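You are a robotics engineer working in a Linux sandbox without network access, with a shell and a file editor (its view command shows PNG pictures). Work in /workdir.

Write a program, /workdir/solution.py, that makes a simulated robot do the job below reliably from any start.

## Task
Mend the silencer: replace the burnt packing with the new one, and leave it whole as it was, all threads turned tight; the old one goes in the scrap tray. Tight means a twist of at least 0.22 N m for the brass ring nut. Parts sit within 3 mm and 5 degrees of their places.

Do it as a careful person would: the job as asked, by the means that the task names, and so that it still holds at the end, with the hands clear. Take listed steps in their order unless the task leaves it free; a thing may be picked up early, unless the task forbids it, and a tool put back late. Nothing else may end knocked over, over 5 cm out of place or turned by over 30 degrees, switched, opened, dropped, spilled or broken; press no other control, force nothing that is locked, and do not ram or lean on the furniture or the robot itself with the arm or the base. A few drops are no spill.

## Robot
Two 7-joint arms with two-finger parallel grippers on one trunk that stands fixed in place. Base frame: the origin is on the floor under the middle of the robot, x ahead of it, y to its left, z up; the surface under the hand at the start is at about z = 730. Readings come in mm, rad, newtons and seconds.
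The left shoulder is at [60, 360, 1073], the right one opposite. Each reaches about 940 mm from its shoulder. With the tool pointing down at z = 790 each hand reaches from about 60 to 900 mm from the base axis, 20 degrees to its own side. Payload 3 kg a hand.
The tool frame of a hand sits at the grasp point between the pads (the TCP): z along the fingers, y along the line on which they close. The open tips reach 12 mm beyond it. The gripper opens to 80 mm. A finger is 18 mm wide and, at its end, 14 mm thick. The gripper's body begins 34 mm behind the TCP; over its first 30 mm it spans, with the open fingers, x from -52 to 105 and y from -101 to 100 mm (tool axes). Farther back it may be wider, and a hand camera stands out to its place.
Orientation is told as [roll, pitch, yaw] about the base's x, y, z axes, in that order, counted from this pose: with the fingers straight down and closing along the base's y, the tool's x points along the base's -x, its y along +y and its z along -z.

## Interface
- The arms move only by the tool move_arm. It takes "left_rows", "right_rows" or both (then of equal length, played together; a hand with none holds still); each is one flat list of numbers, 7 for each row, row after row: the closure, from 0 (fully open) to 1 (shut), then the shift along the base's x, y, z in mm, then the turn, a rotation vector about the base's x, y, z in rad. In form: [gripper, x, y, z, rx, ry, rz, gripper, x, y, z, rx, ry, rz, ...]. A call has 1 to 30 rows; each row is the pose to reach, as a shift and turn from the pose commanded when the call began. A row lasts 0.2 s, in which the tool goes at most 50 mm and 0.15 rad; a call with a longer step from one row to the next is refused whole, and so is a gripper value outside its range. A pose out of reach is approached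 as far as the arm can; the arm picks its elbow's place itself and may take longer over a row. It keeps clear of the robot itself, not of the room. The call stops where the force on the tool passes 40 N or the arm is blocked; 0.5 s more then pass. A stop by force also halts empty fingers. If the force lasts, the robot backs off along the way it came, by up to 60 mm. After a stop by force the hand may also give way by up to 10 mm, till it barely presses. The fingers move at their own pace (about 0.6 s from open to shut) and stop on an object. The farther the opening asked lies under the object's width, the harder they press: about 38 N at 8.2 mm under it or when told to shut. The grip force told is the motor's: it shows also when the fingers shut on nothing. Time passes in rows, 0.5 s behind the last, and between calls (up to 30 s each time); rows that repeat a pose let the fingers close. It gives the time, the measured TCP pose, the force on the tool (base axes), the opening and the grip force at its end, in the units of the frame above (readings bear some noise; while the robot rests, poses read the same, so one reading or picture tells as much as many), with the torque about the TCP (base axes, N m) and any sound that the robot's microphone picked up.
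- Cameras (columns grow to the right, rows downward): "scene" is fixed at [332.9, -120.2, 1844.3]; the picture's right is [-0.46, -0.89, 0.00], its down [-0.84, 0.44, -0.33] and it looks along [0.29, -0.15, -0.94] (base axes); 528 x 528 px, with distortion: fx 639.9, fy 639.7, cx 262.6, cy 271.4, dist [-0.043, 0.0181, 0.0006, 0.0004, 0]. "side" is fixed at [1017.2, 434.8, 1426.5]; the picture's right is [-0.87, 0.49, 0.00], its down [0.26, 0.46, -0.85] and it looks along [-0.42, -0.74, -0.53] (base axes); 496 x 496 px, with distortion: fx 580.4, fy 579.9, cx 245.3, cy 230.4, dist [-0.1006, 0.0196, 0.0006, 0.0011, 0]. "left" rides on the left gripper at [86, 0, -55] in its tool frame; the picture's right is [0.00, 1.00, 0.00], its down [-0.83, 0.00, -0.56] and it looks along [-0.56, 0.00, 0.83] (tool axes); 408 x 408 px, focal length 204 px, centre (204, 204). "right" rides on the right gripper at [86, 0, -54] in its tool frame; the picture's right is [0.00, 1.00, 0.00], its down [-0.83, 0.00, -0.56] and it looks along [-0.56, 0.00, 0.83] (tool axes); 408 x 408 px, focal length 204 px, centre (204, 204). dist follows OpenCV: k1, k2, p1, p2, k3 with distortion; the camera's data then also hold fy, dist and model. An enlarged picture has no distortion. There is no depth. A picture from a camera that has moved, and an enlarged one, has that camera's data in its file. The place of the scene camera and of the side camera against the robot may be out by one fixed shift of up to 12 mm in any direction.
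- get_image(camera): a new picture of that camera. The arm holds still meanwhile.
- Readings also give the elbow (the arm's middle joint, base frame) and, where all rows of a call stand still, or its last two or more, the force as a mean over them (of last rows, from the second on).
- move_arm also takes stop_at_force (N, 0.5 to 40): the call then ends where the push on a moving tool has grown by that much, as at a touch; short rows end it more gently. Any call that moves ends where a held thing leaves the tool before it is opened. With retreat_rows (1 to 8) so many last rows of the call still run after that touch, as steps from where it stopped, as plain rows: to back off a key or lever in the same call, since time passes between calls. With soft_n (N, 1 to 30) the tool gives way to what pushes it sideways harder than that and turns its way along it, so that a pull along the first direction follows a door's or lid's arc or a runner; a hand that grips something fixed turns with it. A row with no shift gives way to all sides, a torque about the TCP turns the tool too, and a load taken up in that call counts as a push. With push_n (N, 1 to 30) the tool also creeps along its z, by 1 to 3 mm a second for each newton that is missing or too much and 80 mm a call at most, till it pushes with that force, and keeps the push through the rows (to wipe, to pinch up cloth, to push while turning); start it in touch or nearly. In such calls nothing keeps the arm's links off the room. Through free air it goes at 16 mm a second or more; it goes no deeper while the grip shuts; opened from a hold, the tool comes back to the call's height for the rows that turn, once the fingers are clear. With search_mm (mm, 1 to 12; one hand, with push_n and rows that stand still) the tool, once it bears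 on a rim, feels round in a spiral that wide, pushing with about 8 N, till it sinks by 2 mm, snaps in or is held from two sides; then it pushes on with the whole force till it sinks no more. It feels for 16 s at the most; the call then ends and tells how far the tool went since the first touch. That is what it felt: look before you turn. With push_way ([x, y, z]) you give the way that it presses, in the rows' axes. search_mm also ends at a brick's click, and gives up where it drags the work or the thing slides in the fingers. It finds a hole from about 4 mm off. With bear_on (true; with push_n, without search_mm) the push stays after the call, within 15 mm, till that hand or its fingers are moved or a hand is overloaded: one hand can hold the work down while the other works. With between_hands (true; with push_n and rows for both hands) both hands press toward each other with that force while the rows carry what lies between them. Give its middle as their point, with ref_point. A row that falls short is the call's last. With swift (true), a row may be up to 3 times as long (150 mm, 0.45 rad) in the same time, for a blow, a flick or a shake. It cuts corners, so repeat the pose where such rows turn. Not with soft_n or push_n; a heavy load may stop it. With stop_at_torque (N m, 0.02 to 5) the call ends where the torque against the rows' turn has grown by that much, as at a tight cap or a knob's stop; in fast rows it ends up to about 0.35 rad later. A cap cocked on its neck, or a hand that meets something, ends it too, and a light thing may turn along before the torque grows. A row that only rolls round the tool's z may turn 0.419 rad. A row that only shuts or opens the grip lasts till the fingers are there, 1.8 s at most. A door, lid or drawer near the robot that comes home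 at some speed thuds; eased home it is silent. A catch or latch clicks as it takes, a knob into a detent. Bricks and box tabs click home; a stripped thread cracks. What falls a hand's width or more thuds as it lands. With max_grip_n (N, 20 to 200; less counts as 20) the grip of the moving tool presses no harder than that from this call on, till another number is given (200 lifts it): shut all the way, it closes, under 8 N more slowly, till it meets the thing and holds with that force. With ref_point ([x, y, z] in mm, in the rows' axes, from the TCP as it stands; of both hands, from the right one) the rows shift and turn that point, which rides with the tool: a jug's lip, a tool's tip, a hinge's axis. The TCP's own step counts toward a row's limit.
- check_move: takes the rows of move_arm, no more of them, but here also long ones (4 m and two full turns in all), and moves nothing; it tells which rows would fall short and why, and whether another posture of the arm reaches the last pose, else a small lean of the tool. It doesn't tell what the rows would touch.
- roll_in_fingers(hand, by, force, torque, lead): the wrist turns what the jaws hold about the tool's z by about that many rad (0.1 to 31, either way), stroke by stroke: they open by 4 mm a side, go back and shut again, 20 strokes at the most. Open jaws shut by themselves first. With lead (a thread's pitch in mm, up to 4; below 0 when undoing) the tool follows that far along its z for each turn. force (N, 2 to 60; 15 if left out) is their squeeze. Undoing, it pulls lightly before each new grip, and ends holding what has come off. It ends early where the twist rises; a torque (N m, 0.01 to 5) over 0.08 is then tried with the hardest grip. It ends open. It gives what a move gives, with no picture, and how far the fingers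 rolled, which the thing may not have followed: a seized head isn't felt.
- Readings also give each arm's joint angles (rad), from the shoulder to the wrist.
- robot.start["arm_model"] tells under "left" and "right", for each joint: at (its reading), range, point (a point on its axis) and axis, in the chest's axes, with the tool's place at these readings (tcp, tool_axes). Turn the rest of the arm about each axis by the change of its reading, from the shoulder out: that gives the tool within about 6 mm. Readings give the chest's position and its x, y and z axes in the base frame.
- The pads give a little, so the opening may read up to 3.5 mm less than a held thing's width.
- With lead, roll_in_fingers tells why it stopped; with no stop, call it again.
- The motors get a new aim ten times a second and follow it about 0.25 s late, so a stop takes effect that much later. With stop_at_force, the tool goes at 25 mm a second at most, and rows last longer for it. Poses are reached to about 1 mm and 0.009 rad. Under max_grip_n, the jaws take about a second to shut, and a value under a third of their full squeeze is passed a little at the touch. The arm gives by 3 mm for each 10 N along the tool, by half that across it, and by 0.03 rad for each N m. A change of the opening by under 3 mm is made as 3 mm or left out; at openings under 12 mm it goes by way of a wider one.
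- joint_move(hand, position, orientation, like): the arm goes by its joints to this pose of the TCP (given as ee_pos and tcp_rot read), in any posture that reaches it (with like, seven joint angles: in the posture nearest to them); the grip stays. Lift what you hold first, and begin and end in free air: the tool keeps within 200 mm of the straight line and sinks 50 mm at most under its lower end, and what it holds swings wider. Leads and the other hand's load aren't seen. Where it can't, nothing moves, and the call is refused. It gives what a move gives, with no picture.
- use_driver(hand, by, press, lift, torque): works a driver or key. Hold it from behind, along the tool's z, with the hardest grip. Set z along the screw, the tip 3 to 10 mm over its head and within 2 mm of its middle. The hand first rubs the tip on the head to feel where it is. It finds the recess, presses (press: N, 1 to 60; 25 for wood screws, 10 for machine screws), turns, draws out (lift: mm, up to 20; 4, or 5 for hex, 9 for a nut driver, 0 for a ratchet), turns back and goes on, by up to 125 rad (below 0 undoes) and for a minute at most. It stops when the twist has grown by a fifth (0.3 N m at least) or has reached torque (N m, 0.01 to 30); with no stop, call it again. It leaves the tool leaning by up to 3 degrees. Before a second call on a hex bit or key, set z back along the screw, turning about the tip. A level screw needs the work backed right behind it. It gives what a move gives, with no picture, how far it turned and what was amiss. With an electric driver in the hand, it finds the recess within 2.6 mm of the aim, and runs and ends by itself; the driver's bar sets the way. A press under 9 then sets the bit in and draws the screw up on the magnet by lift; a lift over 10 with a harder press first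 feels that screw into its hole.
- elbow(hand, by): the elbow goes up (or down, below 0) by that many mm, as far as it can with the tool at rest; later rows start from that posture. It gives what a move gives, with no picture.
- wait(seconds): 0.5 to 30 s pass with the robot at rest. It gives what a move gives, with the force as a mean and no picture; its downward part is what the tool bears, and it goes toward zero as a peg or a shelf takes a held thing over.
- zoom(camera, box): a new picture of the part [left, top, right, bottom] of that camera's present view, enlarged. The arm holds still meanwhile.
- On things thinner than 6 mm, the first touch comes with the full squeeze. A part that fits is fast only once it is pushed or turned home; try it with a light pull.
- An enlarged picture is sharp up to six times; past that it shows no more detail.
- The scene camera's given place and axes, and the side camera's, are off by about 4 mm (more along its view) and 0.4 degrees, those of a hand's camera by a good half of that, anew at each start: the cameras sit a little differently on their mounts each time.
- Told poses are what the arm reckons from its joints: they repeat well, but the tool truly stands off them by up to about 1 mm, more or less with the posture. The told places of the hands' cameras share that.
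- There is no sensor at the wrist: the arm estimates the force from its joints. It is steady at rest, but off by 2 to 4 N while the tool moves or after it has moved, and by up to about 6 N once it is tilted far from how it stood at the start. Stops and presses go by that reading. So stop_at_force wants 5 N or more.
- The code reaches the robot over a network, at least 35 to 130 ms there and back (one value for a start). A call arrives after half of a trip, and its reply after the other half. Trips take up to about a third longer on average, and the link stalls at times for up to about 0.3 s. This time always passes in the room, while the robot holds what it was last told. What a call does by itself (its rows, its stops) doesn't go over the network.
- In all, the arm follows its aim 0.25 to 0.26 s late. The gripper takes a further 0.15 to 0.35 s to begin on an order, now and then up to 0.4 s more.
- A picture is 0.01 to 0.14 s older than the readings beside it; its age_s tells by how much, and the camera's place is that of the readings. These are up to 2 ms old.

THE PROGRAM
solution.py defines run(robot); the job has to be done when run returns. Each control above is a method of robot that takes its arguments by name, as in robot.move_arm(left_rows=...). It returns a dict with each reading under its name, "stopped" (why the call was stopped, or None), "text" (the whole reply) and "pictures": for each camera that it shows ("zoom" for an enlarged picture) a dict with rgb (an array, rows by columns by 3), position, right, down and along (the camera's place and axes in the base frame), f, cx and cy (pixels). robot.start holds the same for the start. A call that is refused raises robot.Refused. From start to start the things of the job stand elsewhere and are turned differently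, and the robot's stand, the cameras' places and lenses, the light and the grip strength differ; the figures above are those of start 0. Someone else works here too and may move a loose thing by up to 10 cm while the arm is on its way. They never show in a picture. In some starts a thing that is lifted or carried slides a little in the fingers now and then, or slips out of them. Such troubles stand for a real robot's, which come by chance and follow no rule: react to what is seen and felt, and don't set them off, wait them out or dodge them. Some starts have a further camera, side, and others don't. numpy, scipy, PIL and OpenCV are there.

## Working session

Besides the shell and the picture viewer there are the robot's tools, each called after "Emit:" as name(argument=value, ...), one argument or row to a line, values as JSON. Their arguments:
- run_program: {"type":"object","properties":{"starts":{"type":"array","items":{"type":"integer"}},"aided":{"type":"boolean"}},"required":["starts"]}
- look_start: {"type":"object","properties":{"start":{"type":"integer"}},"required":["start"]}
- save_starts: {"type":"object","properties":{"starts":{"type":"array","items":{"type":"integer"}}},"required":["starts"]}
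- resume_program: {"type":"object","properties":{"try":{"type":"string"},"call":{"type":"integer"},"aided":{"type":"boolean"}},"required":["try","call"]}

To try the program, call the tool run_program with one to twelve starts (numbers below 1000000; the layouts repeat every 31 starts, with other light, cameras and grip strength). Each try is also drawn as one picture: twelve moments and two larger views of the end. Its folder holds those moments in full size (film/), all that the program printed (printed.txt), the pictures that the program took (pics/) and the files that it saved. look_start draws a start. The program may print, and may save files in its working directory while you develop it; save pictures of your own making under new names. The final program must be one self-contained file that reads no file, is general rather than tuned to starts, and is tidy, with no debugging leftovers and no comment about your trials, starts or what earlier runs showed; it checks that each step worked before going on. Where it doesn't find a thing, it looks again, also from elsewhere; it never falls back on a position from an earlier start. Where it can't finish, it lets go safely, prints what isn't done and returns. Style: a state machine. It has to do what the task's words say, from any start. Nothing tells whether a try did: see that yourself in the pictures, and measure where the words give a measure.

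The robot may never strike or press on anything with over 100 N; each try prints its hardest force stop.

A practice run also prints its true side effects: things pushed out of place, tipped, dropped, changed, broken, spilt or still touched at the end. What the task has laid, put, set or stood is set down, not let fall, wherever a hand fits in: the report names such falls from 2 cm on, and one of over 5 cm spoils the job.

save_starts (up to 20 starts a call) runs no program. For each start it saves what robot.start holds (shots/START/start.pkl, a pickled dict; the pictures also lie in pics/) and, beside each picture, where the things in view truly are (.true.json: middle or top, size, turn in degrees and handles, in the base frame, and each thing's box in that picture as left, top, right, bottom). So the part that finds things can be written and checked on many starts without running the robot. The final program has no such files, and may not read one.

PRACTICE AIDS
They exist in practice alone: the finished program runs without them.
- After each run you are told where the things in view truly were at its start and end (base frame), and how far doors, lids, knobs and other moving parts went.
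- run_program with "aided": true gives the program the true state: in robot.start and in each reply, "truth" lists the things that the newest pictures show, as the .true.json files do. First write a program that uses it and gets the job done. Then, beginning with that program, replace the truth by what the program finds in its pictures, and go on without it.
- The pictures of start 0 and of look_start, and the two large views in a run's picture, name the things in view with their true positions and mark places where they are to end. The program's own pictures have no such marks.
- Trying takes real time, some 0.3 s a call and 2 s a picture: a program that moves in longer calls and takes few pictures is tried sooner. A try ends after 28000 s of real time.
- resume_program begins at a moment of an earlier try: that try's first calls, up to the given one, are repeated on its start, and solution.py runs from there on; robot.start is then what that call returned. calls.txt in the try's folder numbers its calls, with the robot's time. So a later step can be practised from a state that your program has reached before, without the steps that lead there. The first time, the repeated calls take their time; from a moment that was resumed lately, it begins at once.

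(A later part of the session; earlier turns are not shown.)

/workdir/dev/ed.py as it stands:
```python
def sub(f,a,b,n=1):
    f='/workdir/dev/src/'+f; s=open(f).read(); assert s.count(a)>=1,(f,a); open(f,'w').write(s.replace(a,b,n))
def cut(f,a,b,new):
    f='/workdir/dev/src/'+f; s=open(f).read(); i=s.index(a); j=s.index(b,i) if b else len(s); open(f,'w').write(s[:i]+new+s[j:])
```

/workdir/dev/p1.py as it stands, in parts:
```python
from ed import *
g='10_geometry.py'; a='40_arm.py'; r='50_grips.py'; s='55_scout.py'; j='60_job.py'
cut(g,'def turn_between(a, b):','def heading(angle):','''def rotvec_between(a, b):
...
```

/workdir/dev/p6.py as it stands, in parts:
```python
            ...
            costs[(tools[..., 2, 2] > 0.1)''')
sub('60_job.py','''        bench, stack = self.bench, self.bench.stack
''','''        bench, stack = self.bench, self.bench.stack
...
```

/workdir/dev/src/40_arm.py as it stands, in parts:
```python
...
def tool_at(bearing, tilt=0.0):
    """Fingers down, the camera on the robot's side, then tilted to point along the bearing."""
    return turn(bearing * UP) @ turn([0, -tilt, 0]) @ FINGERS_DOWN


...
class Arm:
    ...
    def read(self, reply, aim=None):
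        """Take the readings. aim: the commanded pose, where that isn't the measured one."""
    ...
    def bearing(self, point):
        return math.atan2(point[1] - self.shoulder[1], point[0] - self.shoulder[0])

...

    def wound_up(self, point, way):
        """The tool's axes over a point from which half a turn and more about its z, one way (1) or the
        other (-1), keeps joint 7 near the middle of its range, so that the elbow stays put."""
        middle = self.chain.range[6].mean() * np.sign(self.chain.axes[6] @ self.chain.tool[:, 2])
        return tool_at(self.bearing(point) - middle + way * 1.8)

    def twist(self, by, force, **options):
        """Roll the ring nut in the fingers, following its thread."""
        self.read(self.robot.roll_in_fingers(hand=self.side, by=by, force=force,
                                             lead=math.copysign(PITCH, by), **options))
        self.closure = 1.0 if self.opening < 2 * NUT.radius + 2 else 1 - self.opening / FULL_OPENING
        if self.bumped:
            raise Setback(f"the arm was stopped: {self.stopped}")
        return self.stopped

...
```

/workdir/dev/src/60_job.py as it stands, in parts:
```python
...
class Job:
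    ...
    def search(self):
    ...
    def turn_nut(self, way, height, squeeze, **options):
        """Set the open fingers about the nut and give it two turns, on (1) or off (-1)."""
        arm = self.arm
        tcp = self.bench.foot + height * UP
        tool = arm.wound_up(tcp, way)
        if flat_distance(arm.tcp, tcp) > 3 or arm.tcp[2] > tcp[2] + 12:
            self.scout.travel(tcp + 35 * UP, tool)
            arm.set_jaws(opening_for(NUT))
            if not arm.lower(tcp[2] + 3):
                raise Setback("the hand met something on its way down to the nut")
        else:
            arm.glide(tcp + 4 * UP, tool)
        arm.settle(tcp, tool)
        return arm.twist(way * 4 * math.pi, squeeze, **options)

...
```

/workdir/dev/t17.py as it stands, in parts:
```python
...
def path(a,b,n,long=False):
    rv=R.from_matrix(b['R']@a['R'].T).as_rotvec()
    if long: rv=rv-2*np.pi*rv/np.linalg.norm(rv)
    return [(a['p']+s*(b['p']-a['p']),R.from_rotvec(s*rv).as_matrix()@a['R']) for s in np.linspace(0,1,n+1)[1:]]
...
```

Emit:
resume_program(
  try="040_start235",
  call=39,
  aided=true,
)

```text
start 235: the program ran to its end; ended at 200 s after 1 calls; force stops 0; side effects: sil nut is still touched; picture: runs/041_start235/film.png
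truly, at the start (base frame, mm): new packing middle [798.0, -58.0, 786.0], turned 16.0 degrees; silencer sleeve middle [760.0, -255.0, 832.0], turned -90.0 degrees; blue end cap middle [760.0, -255.0, 900.0], turned -90.0 degrees; brass ring nut middle [760.0, -255.0, 918.0], turned -90.0 degrees; scrap tray top [624.0, -213.0, 734.0], turned -82.0 degrees; small orange bulb middle [580.0, 37.0, 754.0], turned -90.0 degrees; small orange bulb middle [580.0, 85.0, 754.0], turned -90.0 degrees; large white bulb middle [580.0, 133.0, 757.0], turned -90.0 degrees; bulb rack middle [580.0, 85.0, 737.0], turned -90.0 degrees
truly, at the end (base frame, mm): new packing middle [798.0, -58.0, 786.0], turned 16.0 degrees; silencer sleeve middle [760.0, -255.0, 832.0], turned -90.0 degrees; blue end cap middle [760.0, -255.0, 900.0], turned -90.0 degrees; brass ring nut middle [760.0, -255.0, 929.0], turned 175.0 degrees; scrap tray top [624.0, -213.0, 734.0], turned -82.0 degrees; scrap tray middle [624.0, -213.0, 747.0], turned -82.0 degrees; silencer leaflet middle [1019.0, -382.0, 863.0], turned -90.0 degrees; wide red lens middle [695.0, 0.0, 757.0], turned -90.0 degrees; small orange bulb middle [580.0, 37.0, 754.0], turned -90.0 degrees; red reflector button middle [660.0, 93.0, 737.0], turned -90.0 degrees; black lamp housing middle [785.0, 115.0, 744.0], turned -90.0 degrees; small orange bulb middle [580.0, 85.0, 754.0], turned -90.0 degrees; bulb rack middle [580.0, 85.0, 737.0], turned -90.0 degrees
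{'stopped': 'it has come off its thread and is still held', 'right_ee_pos': [760.3, -254.5, 935.2], 'right_tcp_rot': [0.0, -0.005, -2.44], 'right_wrist_force': [1.1, -1.2, -0.7], 'right_wrist_torque': [0.21, 0.11, -0.04], 'right_width': 34.6, 'right_finger_force': 28.1, 'right_joint angles': [-0.353, 0.745, 0.658, 1.489, -0.492, 1.082, -3.43], 'right_elbow': [323.9, -403.0, 1261.1]}
['t: 200.4', 'fingers rolled: -4.712', 'strokes: 2', 'stopped: it has come off its thread and is still held']
[('blue end cap', [760.0, -255.0, 900.0], 0, None), ('brass ring nut', [760.0, -255.0, 929.0], 0, None)]
```

Emit:
resume_program(
  try="040_start235",
  call=54,
  aided=true,
)

```text
start 235: the program ran to its end; ended at 245 s after 1 calls; force stops 0; side effects: sil nut is still touched; picture: runs/042_start235/film.png
truly, at the start (base frame, mm): new packing middle [798.0, -58.0, 786.0], turned 16.0 degrees; silencer sleeve middle [760.0, -255.0, 832.0], turned -90.0 degrees; blue end cap middle [760.0, -255.0, 900.0], turned -90.0 degrees; brass ring nut middle [760.0, -255.0, 918.0], turned -90.0 degrees; scrap tray top [624.0, -213.0, 734.0], turned -82.0 degrees; small orange bulb middle [580.0, 37.0, 754.0], turned -90.0 degrees; small orange bulb middle [580.0, 85.0, 754.0], turned -90.0 degrees; large white bulb middle [580.0, 133.0, 757.0], turned -90.0 degrees; bulb rack middle [580.0, 85.0, 737.0], turned -90.0 degrees
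truly, at the end (base frame, mm): new packing middle [798.0, -58.0, 786.0], turned 16.0 degrees; silencer sleeve middle [760.0, -255.0, 832.0], turned -90.0 degrees; blue end cap middle [760.0, -255.0, 900.0], turned -90.0 degrees; brass ring nut middle [760.0, -255.0, 924.0], turned 178.0 degrees; scrap tray top [624.0, -213.0, 734.0], turned -82.0 degrees; scrap tray middle [624.0, -213.0, 747.0], turned -82.0 degrees; silencer leaflet middle [1019.0, -382.0, 863.0], turned -90.0 degrees; wide red lens middle [695.0, 0.0, 757.0], turned -90.0 degrees; small orange bulb middle [580.0, 37.0, 754.0], turned -90.0 degrees; red reflector button middle [660.0, 93.0, 737.0], turned -90.0 degrees; small orange bulb middle [580.0, 85.0, 754.0], turned -90.0 degrees; black lamp housing middle [785.0, 115.0, 744.0], turned -90.0 degrees; bulb rack middle [580.0, 85.0, 737.0], turned -90.0 degrees
{'stopped': 'the grip shut on nothing', 'right_ee_pos': [744.6, -276.9, 927.2], 'right_tcp_rot': [-0.004, -0.021, -2.316], 'right_wrist_force': [-3.9, -2.4, 0.3], 'right_mean force': [-11.43, -7.07, 0.45], 'right_wrist_torque': [-0.11, -0.07, 0.04], 'right_width': 0.0, 'right_finger_force': 27.1, 'right_joint angles': [-0.461, 0.737, 0.74, 1.573, -0.555, 1.07, -3.534], 'right_elbow': [315.1, -425.0, 1266.0]}
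['t: 244.7', 'fingers rolled: -4.73', 'strokes: 3', 'stopped: the grip shut on nothing']
[('blue end cap', [760.0, -255.0, 900.0], 0, None), ('brass ring nut', [760.0, -255.0, 924.0], 0, None)]
```

```bash
cd /workdir; cp dev/plain_039.py solution.py
```

```text
(no output)
```

```bash
cd /workdir; python3 - <<'E'
import glob,re
for d in sorted(glob.glob('runs/03[4-6]_start*')):
    L=[l for l in open(d+'/log.txt') if ' q7 ' in l]; out=[]
    for a,b in zip(L,L[1:]):
        if 'roll_in' in b and "'by': -" in b:
            q=lambda l:float(re.search(r'q7 (\S+)',l)[1]); e=lambda l:re.search(r'el \[\S+ (\S+),',l)[1][:-2]
            out.append('%.2f>%.2f(%s %s el%s>%s)'%(q(a),q(b),re.search(r'rolled: (\S+?)\'',b)[1][:5],re.search(r'strokes: (\d+)',b)[1],e(a),e(b)))
    print(d[9:],*out)
E
```

```text
start22 0.99>-1.97(-12.5 5 el-334>-391) 0.96>-1.98(-12.5 5 el-324>-387) 0.95>-3.44(-4.71 2 el-321>-422)
start27 1.00>-1.96(-12.5 5 el-336>-392) 0.96>-1.98(-12.5 5 el-325>-388) 0.95>-3.44(-4.71 2 el-322>-422) 0.99>-2.01(-12.5 6 el-330>-389)
start7 0.87>-2.00(-12.5 5 el-281>-361) 0.94>-1.99(-12.5 5 el-298>-368) 0.95>-3.44(-4.71 2 el-303>-403)
start62 0.97>-1.96(-12.5 6 el-308>-370) 0.96>-1.98(-12.5 5 el-306>-370) 0.96>-3.43(-4.71 2 el-305>-404)
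start63 0.98>-1.94(-12.5 6 el-331>-388) 0.96>-1.97(-12.5 5 el-324>-386) 0.94>-3.44(-4.71 2 el-323>-422)
start65 0.95>-1.98(-12.5 5 el-301>-369) 0.95>-1.98(-12.5 5 el-304>-369) 0.96>-3.43(-4.71 2 el-305>-403)
start67 0.96>-1.98(-12.5 5 el-321>-386) 0.95>-1.98(-12.5 5 el-321>-386) 0.95>-3.44(-4.71 2 el-321>-421)
start68 0.98>-1.97(-12.5 5 el-331>-390) 0.96>-1.98(-12.5 5 el-323>-387) 0.95>-3.44(-4.71 2 el-321>-421)
start70 -2.21>0.60(-12.5 5 el462>355) -2.34>0.55(-12.5 5 el421>344) -2.38>2.00(-4.71 2 el408>309)
start71 -2.40>0.53(-12.5 6 el366>316) -2.43>0.55(-12.5 5 el360>313) -2.43>1.85(-4.53 2 el358>292)
start72 0.95>-1.97(-12.5 6 el-318>-386) 0.95>-1.98(-12.5 5 el-320>-385) 0.95>-3.44(-4.71 2 el-320>-421)
start73 0.98>-1.97(-12.5 5 el-328>-390) 0.96>-1.98(-12.5 5 el-323>-388) 0.95>-3.44(-4.71 2 el-321>-421)
start74 0.94>-1.98(-12.5 5 el-320>-385) 0.95>-1.98(-12.5 5 el-320>-384) 0.95>-3.44(-4.71 2 el-320>-420)
start76 0.93>-1.99(-12.5 5 el-315>-384) 0.94>-1.99(-12.5 5 el-319>-386) 0.95>-3.44(-4.71 2 el-320>-421)
start77 0.94>-1.98(-12.5 5 el-318>-385) 0.95>-1.99(-12.5 5 el-320>-386) 0.95>0.94(-12.5 7 el-321>-322) 0.95>-3.43(-4.71 2 el-321>-422)
start78 0.95>-1.97(-12.5 6 el-304>-369) 0.96>-1.98(-12.5 5 el-305>-371) 0.96>-3.43(-4.71 2 el-305>-404)
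start79 0.96>-1.96(-12.5 6 el-307>-371) 0.95>-1.98(-12.5 5 el-306>-370) 0.96>-3.43(-4.71 2 el-305>-405)
start80 0.95>-1.96(-12.5 6 el-302>-368) 0.95>-1.97(-12.5 5 el-304>-369) 0.95>-3.44(-4.71 2 el-305>-404)
start82 0.96>-1.96(-12.5 6 el-321>-386) 0.95>-1.98(-12.5 5 el-321>-384) 0.94>-3.44(-4.71 2 el-321>-421)
start83 0.95>-1.98(-12.5 5 el-302>-369) 0.95>-1.98(-12.5 5 el-304>-369) 0.95>-3.44(-4.71 2 el-305>-404)
start88 -2.37>0.52(-12.5 6 el414>341) -2.39>0.53(-12.5 5 el406>339) -2.39>2.00(-4.71 2 el403>306)
```

```bash
cd /workdir; python3 - <<'E'
import sys; sys.path.insert(0,'dev')
from ed import *
cut('40_arm.py','    def wound_up(','    def twist(','''    def wound_up(self, point, stroke):
        """The tool's axes over a point from which a stroke about its z keeps joint 7 near the
        middle of its range, so that the elbow stays put."""
        middle = self.chain.range[6].mean() * np.sign(self.chain.axes[6] @ self.chain.tool[:, 2])
        return tool_at(self.bearing(point) - middle + stroke / 2)

''')
sub('60_job.py','''        tool = arm.wound_up(tcp, way)
''','''        tool = arm.wound_up(tcp, 3.6 if way > 0 else -4.6)  # the stroke that frees the nut is longer
''')
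E
dev/build.sh dev
```

```text
2043 solution.py
```

Emit:
run_program(
  starts=[235,71,88],
  aided=true,
)

```text
start 235: the program ran to its end; ended at 649 s after 206 calls; force stops 0; side effects: none; picture: runs/043_start235/film.png
truly, at the start (base frame, mm): new packing middle [798.0, -58.0, 786.0], turned 16.0 degrees; silencer sleeve middle [760.0, -255.0, 832.0], turned -90.0 degrees; blue end cap middle [760.0, -255.0, 900.0], turned -90.0 degrees; brass ring nut middle [760.0, -255.0, 918.0], turned -90.0 degrees; scrap tray top [624.0, -213.0, 734.0], turned -82.0 degrees; small orange bulb middle [580.0, 37.0, 754.0], turned -90.0 degrees; small orange bulb middle [580.0, 85.0, 754.0], turned -90.0 degrees; large white bulb middle [580.0, 133.0, 757.0], turned -90.0 degrees; bulb rack middle [580.0, 85.0, 737.0], turned -90.0 degrees
truly, at the end (base frame, mm): new packing middle [759.0, -255.0, 831.0], turned -28.0 degrees; silencer sleeve middle [760.0, -255.0, 832.0], turned -90.0 degrees; blue end cap middle [760.0, -255.0, 900.0], turned -121.0 degrees; brass ring nut middle [760.0, -255.0, 918.0], turned -28.0 degrees; burnt packing middle [625.0, -213.0, 790.0], turned -100.0 degrees; scrap tray top [624.0, -213.0, 734.0], turned -82.0 degrees
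43 SLID brass ring nut [0.0, -0.0, 6.0] [-0.0, 0.0, 10.0] at [ 705. -353.  821.] tilt 0 carry
The silencer is mended, its nut is tight, and the burnt packing is in the tray.
t 649.3 calls 206 cpu 35 setbacks 0

start 71: the program ran to its end; ended at 662 s after 204 calls; force stops 0; side effects: none; picture: runs/043_start71/film.png
truly, at the start (base frame, mm): new packing middle [880.0, 170.0, 786.0], turned 67.0 degrees; silencer sleeve middle [824.0, 251.0, 832.0], turned -45.0 degrees; blue end cap middle [824.0, 251.0, 900.0], turned -45.0 degrees; brass ring nut middle [824.0, 251.0, 918.0], turned -45.0 degrees; scrap tray top [664.0, 208.0, 734.0], turned -62.0 degrees; small orange bulb middle [456.0, 364.0, 754.0], turned -45.0 degrees; large white bulb middle [422.0, 398.0, 757.0], turned -45.0 degrees; small orange bulb middle [490.0, 330.0, 754.0], turned -45.0 degrees; bulb rack middle [456.0, 364.0, 737.0], turned -45.0 degrees; wide red lens middle [598.0, 385.0, 757.0], turned -45.0 degrees; red reflector button middle [507.0, 426.0, 737.0], turned -45.0 degrees; round orange lens middle [357.0, 498.0, 754.0], turned -45.0 degrees; chrome reflector bowl middle [463.0, 484.0, 741.0], turned -45.0 degrees; round orange lens middle [428.0, 569.0, 754.0], turned -45.0 degrees
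truly, at the end (base frame, mm): new packing middle [824.0, 251.0, 831.0], turned 72.0 degrees; silencer sleeve middle [824.0, 251.0, 832.0], turned -49.0 degrees; blue end cap middle [824.0, 251.0, 900.0], turned -45.0 degrees; brass ring nut middle [824.0, 251.0, 918.0], turned 15.0 degrees; burnt packing middle [663.0, 207.0, 790.0], turned -40.0 degrees; scrap tray top [664.0, 208.0, 734.0], turned -62.0 degrees
The silencer is mended, its nut is tight, and the burnt packing is in the tray.
t 661.4 calls 204 cpu 35 setbacks 0

start 88: the program ran to its end; ended at 665 s after 202 calls; force stops 0; side effects: none; picture: runs/043_start88/film.png
truly, at the start (base frame, mm): new packing middle [642.0, 472.0, 786.0], turned -172.0 degrees; silencer sleeve middle [753.0, 322.0, 832.0], turned -45.0 degrees; blue end cap middle [753.0, 322.0, 900.0], turned -45.0 degrees; brass ring nut middle [753.0, 322.0, 918.0], turned -45.0 degrees; scrap tray top [627.0, 257.0, 734.0], turned -42.0 degrees
truly, at the end (base frame, mm): new packing middle [754.0, 321.0, 831.0], turned 157.0 degrees; silencer sleeve middle [753.0, 322.0, 832.0], turned -45.0 degrees; blue end cap middle [753.0, 322.0, 900.0], turned -15.0 degrees; brass ring nut middle [753.0, 322.0, 918.0], turned 111.0 degrees; burnt packing middle [628.0, 255.0, 790.0], turned -52.0 degrees; scrap tray top [627.0, 257.0, 734.0], turned -42.0 degrees; door middle [435.0, -506.0, 999.0], turned to 0.1 degrees (shut 0.0, open 100.0)
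truly, parts that move: door turns from 0 (shut) to 100 (open) degrees: 0.1 at the start, 0.1 to 0.1 on the way, 0.1 at the end
The silencer is mended, its nut is tight, and the burnt packing is in the tray.
t 664.6 calls 202 cpu 39 setbacks 0
```

```bash
cd /workdir; python3 - <<'E'
import glob,re
for d in sorted(glob.glob('runs/043_start*')):
    L=[l for l in open(d+'/log.txt') if ' q7 ' in l]; out=[]
    for a,b in zip(L,L[1:]):
        if 'roll_in' in b:
            q=lambda l:float(re.search(r'q7 (\S+)',l)[1]); e=lambda l:re.search(r'el \[\S+ (\S+),',l)[1][:-2]
            out.append('%.2f>%.2f(%s %s el%s>%s)'%(q(a),q(b),re.search(r'rolled: (\S+?)\'',b)[1][:5],re.search(r'strokes: (\d+)',b)[1],e(a),e(b)))
    print(d[9:],*out)
E
```

```text
start235 1.43>-1.50(-12.5 5 el-298>-360) 1.42>-1.51(-12.5 5 el-295>-359) 1.42>-3.45(-5.23 2 el-295>-404) -2.40>0.55(12.56 5 el-378>-314) -2.39>0.54(12.56 5 el-381>-316) -2.40>-2.11(0.192 2 el-382>-375) -2.39>-2.09(0.314 2 el-382>-374)
start71 -2.88>0.09(-12.5 5 el372>322) -2.90>0.07(-12.5 5 el366>321) -2.91>1.71(-4.88 2 el365>293) 0.91>-2.04(12.56 5 el290>346) 0.94>-2.02(12.56 5 el299>347) 0.95>0.77(0.035 2 el300>303) 0.95>0.62(0.192 2 el301>306)
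start88 -2.84>0.07(-12.5 5 el422>350) -2.85>0.07(-12.5 5 el416>348) -2.86>2.02(-5.23 2 el414>304) 0.94>-1.98(12.56 5 el325>390) 0.95>-1.98(12.56 5 el326>392) 0.95>0.61(0.192 2 el326>333) 0.94>0.65(0.314 2 el326>333)
```

```bash
cd /workdir; cat > solution.py <<'E'
def run(robot):
    s = robot.start
    print(s['right_ee_pos'], s['right_joint angles'][6])
    for i in range(2):
        s = robot.roll_in_fingers(hand='right', by=-2.8, force=30, lead=-1.5)
        print([l for l in s['text'].split('\n') if not l.startswith(('left', 'right', 'chest'))][:8], s['right_ee_pos'], s['right_width'], s['right_joint angles'][6])
        print([(t['centre'], t.get('tilt')) for t in robot.get_image(camera='right').get('truth', []) if 'nut' in t['name']])
        if s['right_width'] < 38: break
E
```

```text
(no output)
```

Emit:
resume_program(
  try="040_start235",
  call=38,
  aided=true,
)

```text
start 235: the program ran to its end; ended at 240 s after 4 calls; force stops 0; side effects: none; picture: runs/044_start235/film.png
truly, at the start (base frame, mm): new packing middle [798.0, -58.0, 786.0], turned 16.0 degrees; silencer sleeve middle [760.0, -255.0, 832.0], turned -90.0 degrees; blue end cap middle [760.0, -255.0, 900.0], turned -90.0 degrees; brass ring nut middle [760.0, -255.0, 918.0], turned -90.0 degrees; scrap tray top [624.0, -213.0, 734.0], turned -82.0 degrees; small orange bulb middle [580.0, 37.0, 754.0], turned -90.0 degrees; small orange bulb middle [580.0, 85.0, 754.0], turned -90.0 degrees; large white bulb middle [580.0, 133.0, 757.0], turned -90.0 degrees; bulb rack middle [580.0, 85.0, 737.0], turned -90.0 degrees
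truly, at the end (base frame, mm): new packing middle [798.0, -58.0, 786.0], turned 16.0 degrees; silencer sleeve middle [760.0, -255.0, 832.0], turned -90.0 degrees; blue end cap middle [760.0, -255.0, 900.0], turned -90.0 degrees; brass ring nut middle [760.0, -255.0, 924.0], turned 69.0 degrees; scrap tray top [624.0, -213.0, 734.0], turned -82.0 degrees; scrap tray middle [624.0, -213.0, 747.0], turned -82.0 degrees; silencer leaflet middle [1019.0, -382.0, 863.0], turned -90.0 degrees; wide red lens middle [695.0, 0.0, 757.0], turned -90.0 degrees; small orange bulb middle [580.0, 37.0, 754.0], turned -90.0 degrees; red reflector button middle [660.0, 93.0, 737.0], turned -90.0 degrees; black lamp housing middle [785.0, 115.0, 744.0], turned -90.0 degrees; small orange bulb middle [580.0, 85.0, 754.0], turned -90.0 degrees; bulb rack middle [580.0, 85.0, 737.0], turned -90.0 degrees
[759.2, -254.6, 929.6] 0.962
['t: 201.7', 'fingers rolled: -2.793', 'strokes: 2'] [760.2, -255.5, 929.9] 53.6 -1.649
[([760.0, -255.0, 924.0], 0)]
['t: 239.6', 'fingers rolled: -2.793', 'strokes: 4'] [760.0, -254.1, 932.0] 53.0 -1.293
[([760.0, -255.0, 924.0], 0)]
```

Emit:
resume_program(
  try="040_start235",
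  call=53,
  aided=true,
)

```text
start 235: the program ran to its end; ended at 285 s after 4 calls; force stops 0; side effects: none; picture: runs/045_start235/film.png
truly, at the start (base frame, mm): new packing middle [798.0, -58.0, 786.0], turned 16.0 degrees; silencer sleeve middle [760.0, -255.0, 832.0], turned -90.0 degrees; blue end cap middle [760.0, -255.0, 900.0], turned -90.0 degrees; brass ring nut middle [760.0, -255.0, 918.0], turned -90.0 degrees; scrap tray top [624.0, -213.0, 734.0], turned -82.0 degrees; small orange bulb middle [580.0, 37.0, 754.0], turned -90.0 degrees; small orange bulb middle [580.0, 85.0, 754.0], turned -90.0 degrees; large white bulb middle [580.0, 133.0, 757.0], turned -90.0 degrees; bulb rack middle [580.0, 85.0, 737.0], turned -90.0 degrees
truly, at the end (base frame, mm): new packing middle [798.0, -58.0, 786.0], turned 16.0 degrees; silencer sleeve middle [760.0, -255.0, 832.0], turned -90.0 degrees; blue end cap middle [760.0, -255.0, 900.0], turned -90.0 degrees; brass ring nut middle [760.0, -255.0, 924.0], turned 178.0 degrees; scrap tray top [624.0, -213.0, 734.0], turned -82.0 degrees; scrap tray middle [624.0, -213.0, 747.0], turned -82.0 degrees; silencer leaflet middle [1019.0, -382.0, 863.0], turned -90.0 degrees; wide red lens middle [695.0, 0.0, 757.0], turned -90.0 degrees; small orange bulb middle [580.0, 37.0, 754.0], turned -90.0 degrees; red reflector button middle [660.0, 93.0, 737.0], turned -90.0 degrees; black lamp housing middle [785.0, 115.0, 744.0], turned -90.0 degrees; small orange bulb middle [580.0, 85.0, 754.0], turned -90.0 degrees; bulb rack middle [580.0, 85.0, 737.0], turned -90.0 degrees
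[759.1, -254.6, 925.4] 0.988
['t: 245.0', 'fingers rolled: -2.793', 'strokes: 3'] [758.4, -251.7, 926.5] 53.5 -1.695
[([760.0, -255.0, 924.0], 0)]
['t: 284.6', 'fingers rolled: -2.793', 'strokes: 5'] [760.1, -256.2, 928.5] 54.4 -1.36
[([760.0, -255.0, 924.0], 0)]
```

```bash
cd /workdir; cp dev/plain_039.py solution.py
```

```text
(no output)
```

```bash
cd /workdir; python3 - <<'E'
import sys; sys.path.insert(0,'dev')
from ed import *
old=open('dev/plain_039.py').read(); i=old.index('    def wound_up('); j=old.index('    def twist(')
cut('40_arm.py','    def wound_up(','    def twist(',old[i:j])
sub('60_job.py','''arm.wound_up(tcp, 3.6 if way > 0 else -4.6)  # the stroke that frees the nut is longer''','arm.wound_up(tcp, way)')
E
dev/build.sh; cmp solution.py runs/040_start237/solution.py && echo same
```

```text
1958 solution.py
same
```

Emit:
run_program(
  starts=[238,239,240,241,242,243,244,245,246,247],
)

```text
start 238: the program ran to its end; ended at 708 s after 229 calls; force stops 0; side effects: none; picture: runs/046_start238/film.png
truly, at the start (base frame, mm): new packing middle [800.0, -80.0, 786.0], turned -12.0 degrees; silencer sleeve middle [760.0, -255.0, 832.0], turned -90.0 degrees; blue end cap middle [760.0, -255.0, 900.0], turned -90.0 degrees; brass ring nut middle [760.0, -255.0, 918.0], turned -90.0 degrees; scrap tray top [616.0, -179.0, 734.0], turned -92.0 degrees; small orange bulb middle [580.0, 37.0, 754.0], turned -90.0 degrees; small orange bulb middle [580.0, 85.0, 754.0], turned -90.0 degrees; scrap tray middle [616.0, -179.0, 747.0], turned -92.0 degrees; large white bulb middle [580.0, 133.0, 757.0], turned -90.0 degrees; bulb rack middle [580.0, 85.0, 737.0], turned -90.0 degrees; wide red lens middle [695.0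, 0.0, 757.0], turned -90.0 degrees
truly, at the end (base frame, mm): new packing middle [760.0, -254.0, 831.0], turned -54.0 degrees; silencer sleeve middle [760.0, -255.0, 832.0], turned -91.0 degrees; blue end cap middle [760.0, -255.0, 900.0], turned -150.0 degrees; brass ring nut middle [760.0, -255.0, 918.0], turned -60.0 degrees; burnt packing middle [617.0, -181.0, 790.0], turned -66.0 degrees; scrap tray top [616.0, -179.0, 734.0], turned -92.0 degrees
lift: the sleeve slipped out of the fingers
The silencer is mended, its nut is tight, and the burnt packing is in the tray.

start 239: the program ran to its end; ended at 775 s after 229 calls; force stops 0; side effects: none; picture: runs/046_start239/film.png
truly, at the start (base frame, mm): new packing middle [850.0, -244.0, 786.0], turned -86.0 degrees; silencer sleeve middle [760.0, -305.0, 832.0], turned -90.0 degrees; blue end cap middle [760.0, -305.0, 900.0], turned -90.0 degrees; brass ring nut middle [760.0, -305.0, 918.0], turned -90.0 degrees; scrap tray top [613.0, -175.0, 734.0], turned -91.0 degrees; large white bulb middle [580.0, 83.0, 757.0], turned -90.0 degrees; small orange bulb middle [580.0, 35.0, 754.0], turned -90.0 degrees; small orange bulb middle [580.0, -13.0, 754.0], turned -90.0 degrees
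truly, at the end (base frame, mm): new packing middle [761.0, -305.0, 831.0], turned -94.0 degrees; silencer sleeve middle [760.0, -305.0, 832.0], turned -89.0 degrees; blue end cap middle [760.0, -305.0, 900.0], turned -85.0 degrees; brass ring nut middle [760.0, -305.0, 918.0], turned -177.0 degrees; burnt packing middle [616.0, -173.0, 790.0], turned -61.0 degrees; scrap tray top [613.0, -175.0, 734.0], turned -91.0 degrees
lift: the new packing slipped out of the fingers
The silencer is mended, its nut is tight, and the burnt packing is in the tray.

start 240: the program ran to its end; ended at 717 s after 224 calls; force stops 0; side effects: none; picture: runs/046_start240/film.png
truly, at the start (base frame, mm): new packing middle [824.0, -204.0, 786.0], turned -144.0 degrees; silencer sleeve middle [760.0, -305.0, 832.0], turned -90.0 degrees; blue end cap middle [760.0, -305.0, 900.0], turned -90.0 degrees; brass ring nut middle [760.0, -305.0, 918.0], turned -90.0 degrees; scrap tray top [637.0, -197.0, 734.0], turned -87.0 degrees; scrap tray middle [637.0, -197.0, 747.0], turned -87.0 degrees; large white bulb middle [580.0, 83.0, 757.0], turned -90.0 degrees; small orange bulb middle [580.0, 35.0, 754.0], turned -90.0 degrees; small orange bulb middle [580.0, -13.0, 754.0], turned -90.0 degrees
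truly, at the end (base frame, mm): new packing middle [760.0, -305.0, 831.0], turned -168.0 degrees; silencer sleeve middle [760.0, -305.0, 832.0], turned -90.0 degrees; blue end cap middle [760.0, -305.0, 900.0], turned -96.0 degrees; brass ring nut middle [760.0, -305.0, 918.0], turned -66.0 degrees; burnt packing middle [639.0, -196.0, 790.0], turned -94.0 degrees; scrap tray top [637.0, -197.0, 734.0], turned -87.0 degrees
lift: the end cap slipped out of the fingers
carry: the arm was stopped: stopped in row 13 (right hand): the held thing left the tool; the commanded pose is now the measured one
The silencer is mended, its nut is tight, and the burnt packing is in the tray.

start 241: the program ran to its end; ended at 643 s after 207 calls; force stops 0; side effects: none; picture: runs/046_start241/film.png
truly, at the start (base frame, mm): new packing middle [795.0, -191.0, 786.0], turned -37.0 degrees; silencer sleeve middle [760.0, -305.0, 832.0], turned -90.0 degrees; blue end cap middle [760.0, -305.0, 900.0], turned -90.0 degrees; brass ring nut middle [760.0, -305.0, 918.0], turned -90.0 degrees; scrap tray top [648.0, -190.0, 734.0], turned -95.0 degrees; large white bulb middle [580.0, 83.0, 757.0], turned -90.0 degrees; small orange bulb middle [580.0, 35.0, 754.0], turned -90.0 degrees; small orange bulb middle [580.0, -13.0, 754.0], turned -90.0 degrees
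truly, at the end (base frame, mm): new packing middle [759.0, -305.0, 831.0], turned -45.0 degrees; silencer sleeve middle [760.0, -305.0, 832.0], turned -90.0 degrees; blue end cap middle [760.0, -305.0, 900.0], turned -90.0 degrees; brass ring nut middle [760.0, -305.0, 918.0], turned -57.0 degrees; burnt packing middle [650.0, -190.0, 790.0], turned -64.0 degrees; scrap tray top [648.0, -190.0, 734.0], turned -95.0 degrees
The silencer is mended, its nut is tight, and the burnt packing is in the tray.

start 242: the program ran to its end; ended at 699 s after 232 calls; force stops 0; side effects: none; picture: runs/046_start242/film.png
truly, at the start (base frame, mm): new packing middle [850.0, -122.0, 786.0], turned -41.0 degrees; silencer sleeve middle [760.0, -255.0, 832.0], turned -90.0 degrees; blue end cap middle [760.0, -255.0, 900.0], turned -90.0 degrees; brass ring nut middle [760.0, -255.0, 918.0], turned -90.0 degrees; scrap tray top [624.0, -153.0, 734.0], turned -87.0 degrees; wide red lens middle [695.0, 0.0, 757.0], turned -90.0 degrees; large white bulb middle [580.0, 133.0, 757.0], turned -90.0 degrees; small orange bulb middle [580.0, 85.0, 754.0], turned -90.0 degrees; small orange bulb middle [580.0, 37.0, 754.0], turned -90.0 degrees; red reflector button middle [660.0, 93.0, 737.0], turned -90.0 degrees; chrome reflector bowl middle [670.0, 165.0, 741.0], turned -90.0 degrees
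truly, at the end (base frame, mm): new packing middle [760.0, -255.0, 831.0], turned -16.0 degrees; silencer sleeve middle [760.0, -255.0, 832.0], turned -90.0 degrees; blue end cap middle [760.0, -254.0, 900.0], turned -90.0 degrees; brass ring nut middle [760.0, -255.0, 918.0], turned 118.0 degrees; burnt packing middle [623.0, -151.0, 790.0], turned -98.0 degrees; scrap tray top [624.0, -153.0, 734.0], turned -87.0 degrees
carry: the arm was stopped: stopped in row 23 (right hand): the held thing left the tool; the commanded pose is now the measured one
The silencer is mended, its nut is tight, and the burnt packing is in the tray.

start 243: the program ran to its end; ended at 652 s after 198 calls; force stops 0; side effects: none; picture: runs/046_start243/film.png
truly, at the start (base frame, mm): new packing middle [642.0, 472.0, 786.0], turned -172.0 degrees; silencer sleeve middle [753.0, 322.0, 832.0], turned -45.0 degrees; blue end cap middle [753.0, 322.0, 900.0], turned -45.0 degrees; brass ring nut middle [753.0, 322.0, 918.0], turned -45.0 degrees; scrap tray top [627.0, 257.0, 734.0], turned -42.0 degrees
truly, at the end (base frame, mm): new packing middle [754.0, 322.0, 831.0], turned 159.0 degrees; silencer sleeve middle [753.0, 322.0, 832.0], turned -45.0 degrees; blue end cap middle [753.0, 322.0, 900.0], turned -45.0 degrees; brass ring nut middle [753.0, 322.0, 918.0], turned 82.0 degrees; burnt packing middle [625.0, 254.0, 790.0], turned -37.0 degrees; scrap tray top [627.0, 257.0, 734.0], turned -42.0 degrees; door middle [435.0, -506.0, 999.0], turned to 0.1 degrees (shut 0.0, open 100.0)
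truly, parts that move: door turns from 0 (shut) to 100 (open) degrees: 0.1 at the start, 0.1 to 0.1 on the way, 0.1 at the end
The silencer is mended, its nut is tight, and the burnt packing is in the tray.

start 244: the program ran to its end; ended at 678 s after 236 calls; force stops 0; side effects: none; picture: runs/046_start244/film.png
truly, at the start (base frame, mm): new packing middle [850.0, -319.0, 786.0], turned 9.0 degrees; silencer sleeve middle [760.0, -305.0, 832.0], turned -90.0 degrees; blue end cap middle [760.0, -305.0, 900.0], turned -90.0 degrees; brass ring nut middle [760.0, -305.0, 918.0], turned -90.0 degrees; scrap tray top [632.0, -184.0, 734.0], turned -100.0 degrees
truly, at the end (base frame, mm): new packing middle [760.0, -304.0, 831.0], turned -19.0 degrees; silencer sleeve middle [760.0, -305.0, 832.0], turned -91.0 degrees; blue end cap middle [760.0, -305.0, 900.0], turned -91.0 degrees; brass ring nut middle [760.0, -305.0, 918.0], turned -61.0 degrees; burnt packing middle [630.0, -184.0, 790.0], turned -62.0 degrees; scrap tray top [632.0, -184.0, 734.0], turned -100.0 degrees
The silencer is mended, its nut is tight, and the burnt packing is in the tray.

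start 245: the program ran to its end; ended at 720 s after 229 calls; force stops 0; side effects: none; picture: runs/046_start245/film.png
truly, at the start (base frame, mm): new packing middle [788.0, -124.0, 786.0], turned 38.0 degrees; silencer sleeve middle [760.0, -305.0, 832.0], turned -90.0 degrees; blue end cap middle [760.0, -305.0, 900.0], turned -90.0 degrees; brass ring nut middle [760.0, -305.0, 918.0], turned -90.0 degrees; scrap tray top [623.0, -261.0, 734.0], turned -107.0 degrees; large white bulb middle [580.0, 83.0, 757.0], turned -90.0 degrees; small orange bulb middle [580.0, 35.0, 754.0], turned -90.0 degrees; small orange bulb middle [580.0, -13.0, 754.0], turned -90.0 degrees; bulb rack middle [580.0, 35.0, 737.0], turned -90.0 degrees; wide red lens middle [695.0, -50.0, 757.0], turned -90.0 degrees; scrap tray middle [623.0, -261.0, 747.0], turned -107.0 degrees; round orange lens middle [605.0, 200.0, 754.0], turned -90.0 degrees; red reflector button middle [660.0, 43.0, 737.0], turned -90.0 degrees; chrome reflector bowl middle [670.0, 115.0, 741.0], turned -90.0 degrees; round orange lens middle [705.0, 200.0, 754.0], turned -90.0 degrees
truly, at the end (base frame, mm): new packing middle [760.0, -306.0, 831.0], turned 24.0 degrees; silencer sleeve middle [760.0, -305.0, 832.0], turned -121.0 degrees; blue end cap middle [760.0, -305.0, 900.0], turned -97.0 degrees; brass ring nut middle [760.0, -305.0, 918.0], turned 14.0 degrees; burnt packing middle [622.0, -262.0, 790.0], turned -70.0 degrees; scrap tray top [623.0, -261.0, 734.0], turned -107.0 degrees
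carry: the arm was stopped: stopped in row 27 (right hand): the held thing left the tool; the commanded pose is now the measured one
set_down: the end cap slipped out of the fingers
carry: the arm was stopped: stopped in row 22 (right hand): the held thing left the tool; the commanded pose is now the measured one
The silencer is mended, its nut is tight, and the burnt packing is in the tray.

start 246: the program ran to its end; ended at 653 s after 203 calls; force stops 0; side effects: none; picture: runs/046_start246/film.png
truly, at the start (base frame, mm): new packing middle [709.0, 378.0, 786.0], turned 112.0 degrees; silencer sleeve middle [788.0, 286.0, 832.0], turned -45.0 degrees; blue end cap middle [788.0, 286.0, 900.0], turned -45.0 degrees; brass ring nut middle [788.0, 286.0, 918.0], turned -45.0 degrees; scrap tray top [613.0, 266.0, 734.0], turned -61.0 degrees; wide red lens middle [562.0, 421.0, 757.0], turned -45.0 degrees; small orange bulb middle [455.0, 366.0, 754.0], turned -45.0 degrees; small orange bulb middle [421.0, 400.0, 754.0], turned -45.0 degrees; large white bulb middle [387.0, 433.0, 757.0], turned -45.0 degrees; red reflector button middle [472.0, 462.0, 737.0], turned -45.0 degrees; bulb rack middle [421.0, 400.0, 737.0], turned -45.0 degrees; chrome reflector bowl middle [428.0, 520.0, 741.0], turned -45.0 degrees; black lamp housing middle [544.0, 565.0, 744.0], turned -45.0 degrees; round orange lens middle [392.0, 605.0, 754.0], turned -45.0 degrees; scrap tray middle [613.0, 266.0, 747.0], turned -61.0 degrees; tail lamp leaflet middle [696.0, 724.0, 863.0], turned -45.0 degrees
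truly, at the end (base frame, mm): new packing middle [789.0, 287.0, 831.0], turned 105.0 degrees; silencer sleeve middle [789.0, 287.0, 832.0], turned -45.0 degrees; blue end cap middle [789.0, 286.0, 900.0], turned -60.0 degrees; brass ring nut middle [788.0, 286.0, 918.0], turned 152.0 degrees; burnt packing middle [616.0, 266.0, 790.0], turned -19.0 degrees; scrap tray top [613.0, 266.0, 734.0], turned -61.0 degrees; door middle [471.0, -541.0, 999.0], turned to 0.1 degrees (shut 0.0, open 100.0)
truly, parts that move: door turns from 0 (shut) to 100 (open) degrees: 0.1 at the start, 0.1 to 0.1 on the way, 0.1 at the end
The silencer is mended, its nut is tight, and the burnt packing is in the tray.

start 247: the program ran to its end; ended at 656 s after 208 calls; force stops 0; side effects: none; picture: runs/046_start247/film.png
truly, at the start (base frame, mm): new packing middle [851.0, -91.0, 786.0], turned 69.0 degrees; silencer sleeve middle [760.0, -255.0, 832.0], turned -90.0 degrees; blue end cap middle [760.0, -255.0, 900.0], turned -90.0 degrees; brass ring nut middle [760.0, -255.0, 918.0], turned -90.0 degrees; scrap tray top [651.0, -132.0, 734.0], turned -82.0 degrees; wide red lens middle [695.0, 0.0, 757.0], turned -90.0 degrees; small orange bulb middle [580.0, 37.0, 754.0], turned -90.0 degrees; large white bulb middle [580.0, 133.0, 757.0], turned -90.0 degrees; small orange bulb middle [580.0, 85.0, 754.0], turned -90.0 degrees
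truly, at the end (base frame, mm): new packing middle [760.0, -255.0, 831.0], turned 43.0 degrees; silencer sleeve middle [760.0, -255.0, 832.0], turned -90.0 degrees; blue end cap middle [760.0, -255.0, 900.0], turned -90.0 degrees; brass ring nut middle [760.0, -255.0, 918.0], turned -61.0 degrees; burnt packing middle [649.0, -133.0, 790.0], turned -93.0 degrees; scrap tray top [651.0, -132.0, 734.0], turned -82.0 degrees
set_down: the ring nut slipped out of the fingers
The silencer is mended, its nut is tight, and the burnt packing is in the tray.
```

```bash
cd /workdir; cmp solution.py runs/046_start247/solution.py && echo same; n=0; s=0; ok=0; for d in runs/039_start* runs/040_start* runs/046_start*; do n=$((n+1)); grep -q "slipped\|left the tool" $d/printed.txt && s=$((s+1)); grep -q "is mended" $d/printed.txt && ok=$((ok+1)); done; echo "tries $n, mended $ok, with slips $s"; python3 - <<'E'
from PIL import Image, ImageDraw
import glob
im=Image.new('RGB',(5*260,2*260))
for i,d in enumerate(sorted(glob.glob('runs/046_start*'))):
    p=Image.open(sorted(glob.glob(d+'/film/*.png'))[-1]).convert('RGB').resize((260,260)); ImageDraw.Draw(p).text((3,3),d[-3:],fill=(255,255,0)); im.paste(p,(i%5*260,i//5*260))
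im.save('dev/t.png')
E
```

```text
same
tries 31, mended 30, with slips 14
```

View /workdir/dev/t.png

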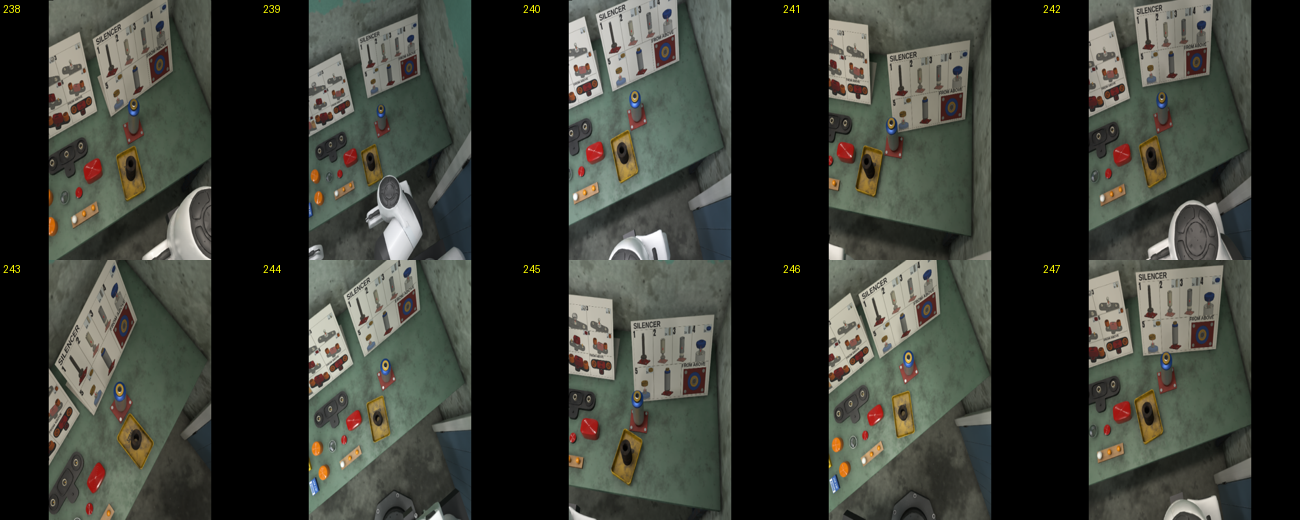

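```bash
cd /workdir && cmp solution.py dev/plain_039.py && echo identical && python3 -c "import ast;ast.parse(open('solution.py').read());print('parses')" && wc -l solution.py
```

```text
identical
parses
1958 solution.py
```

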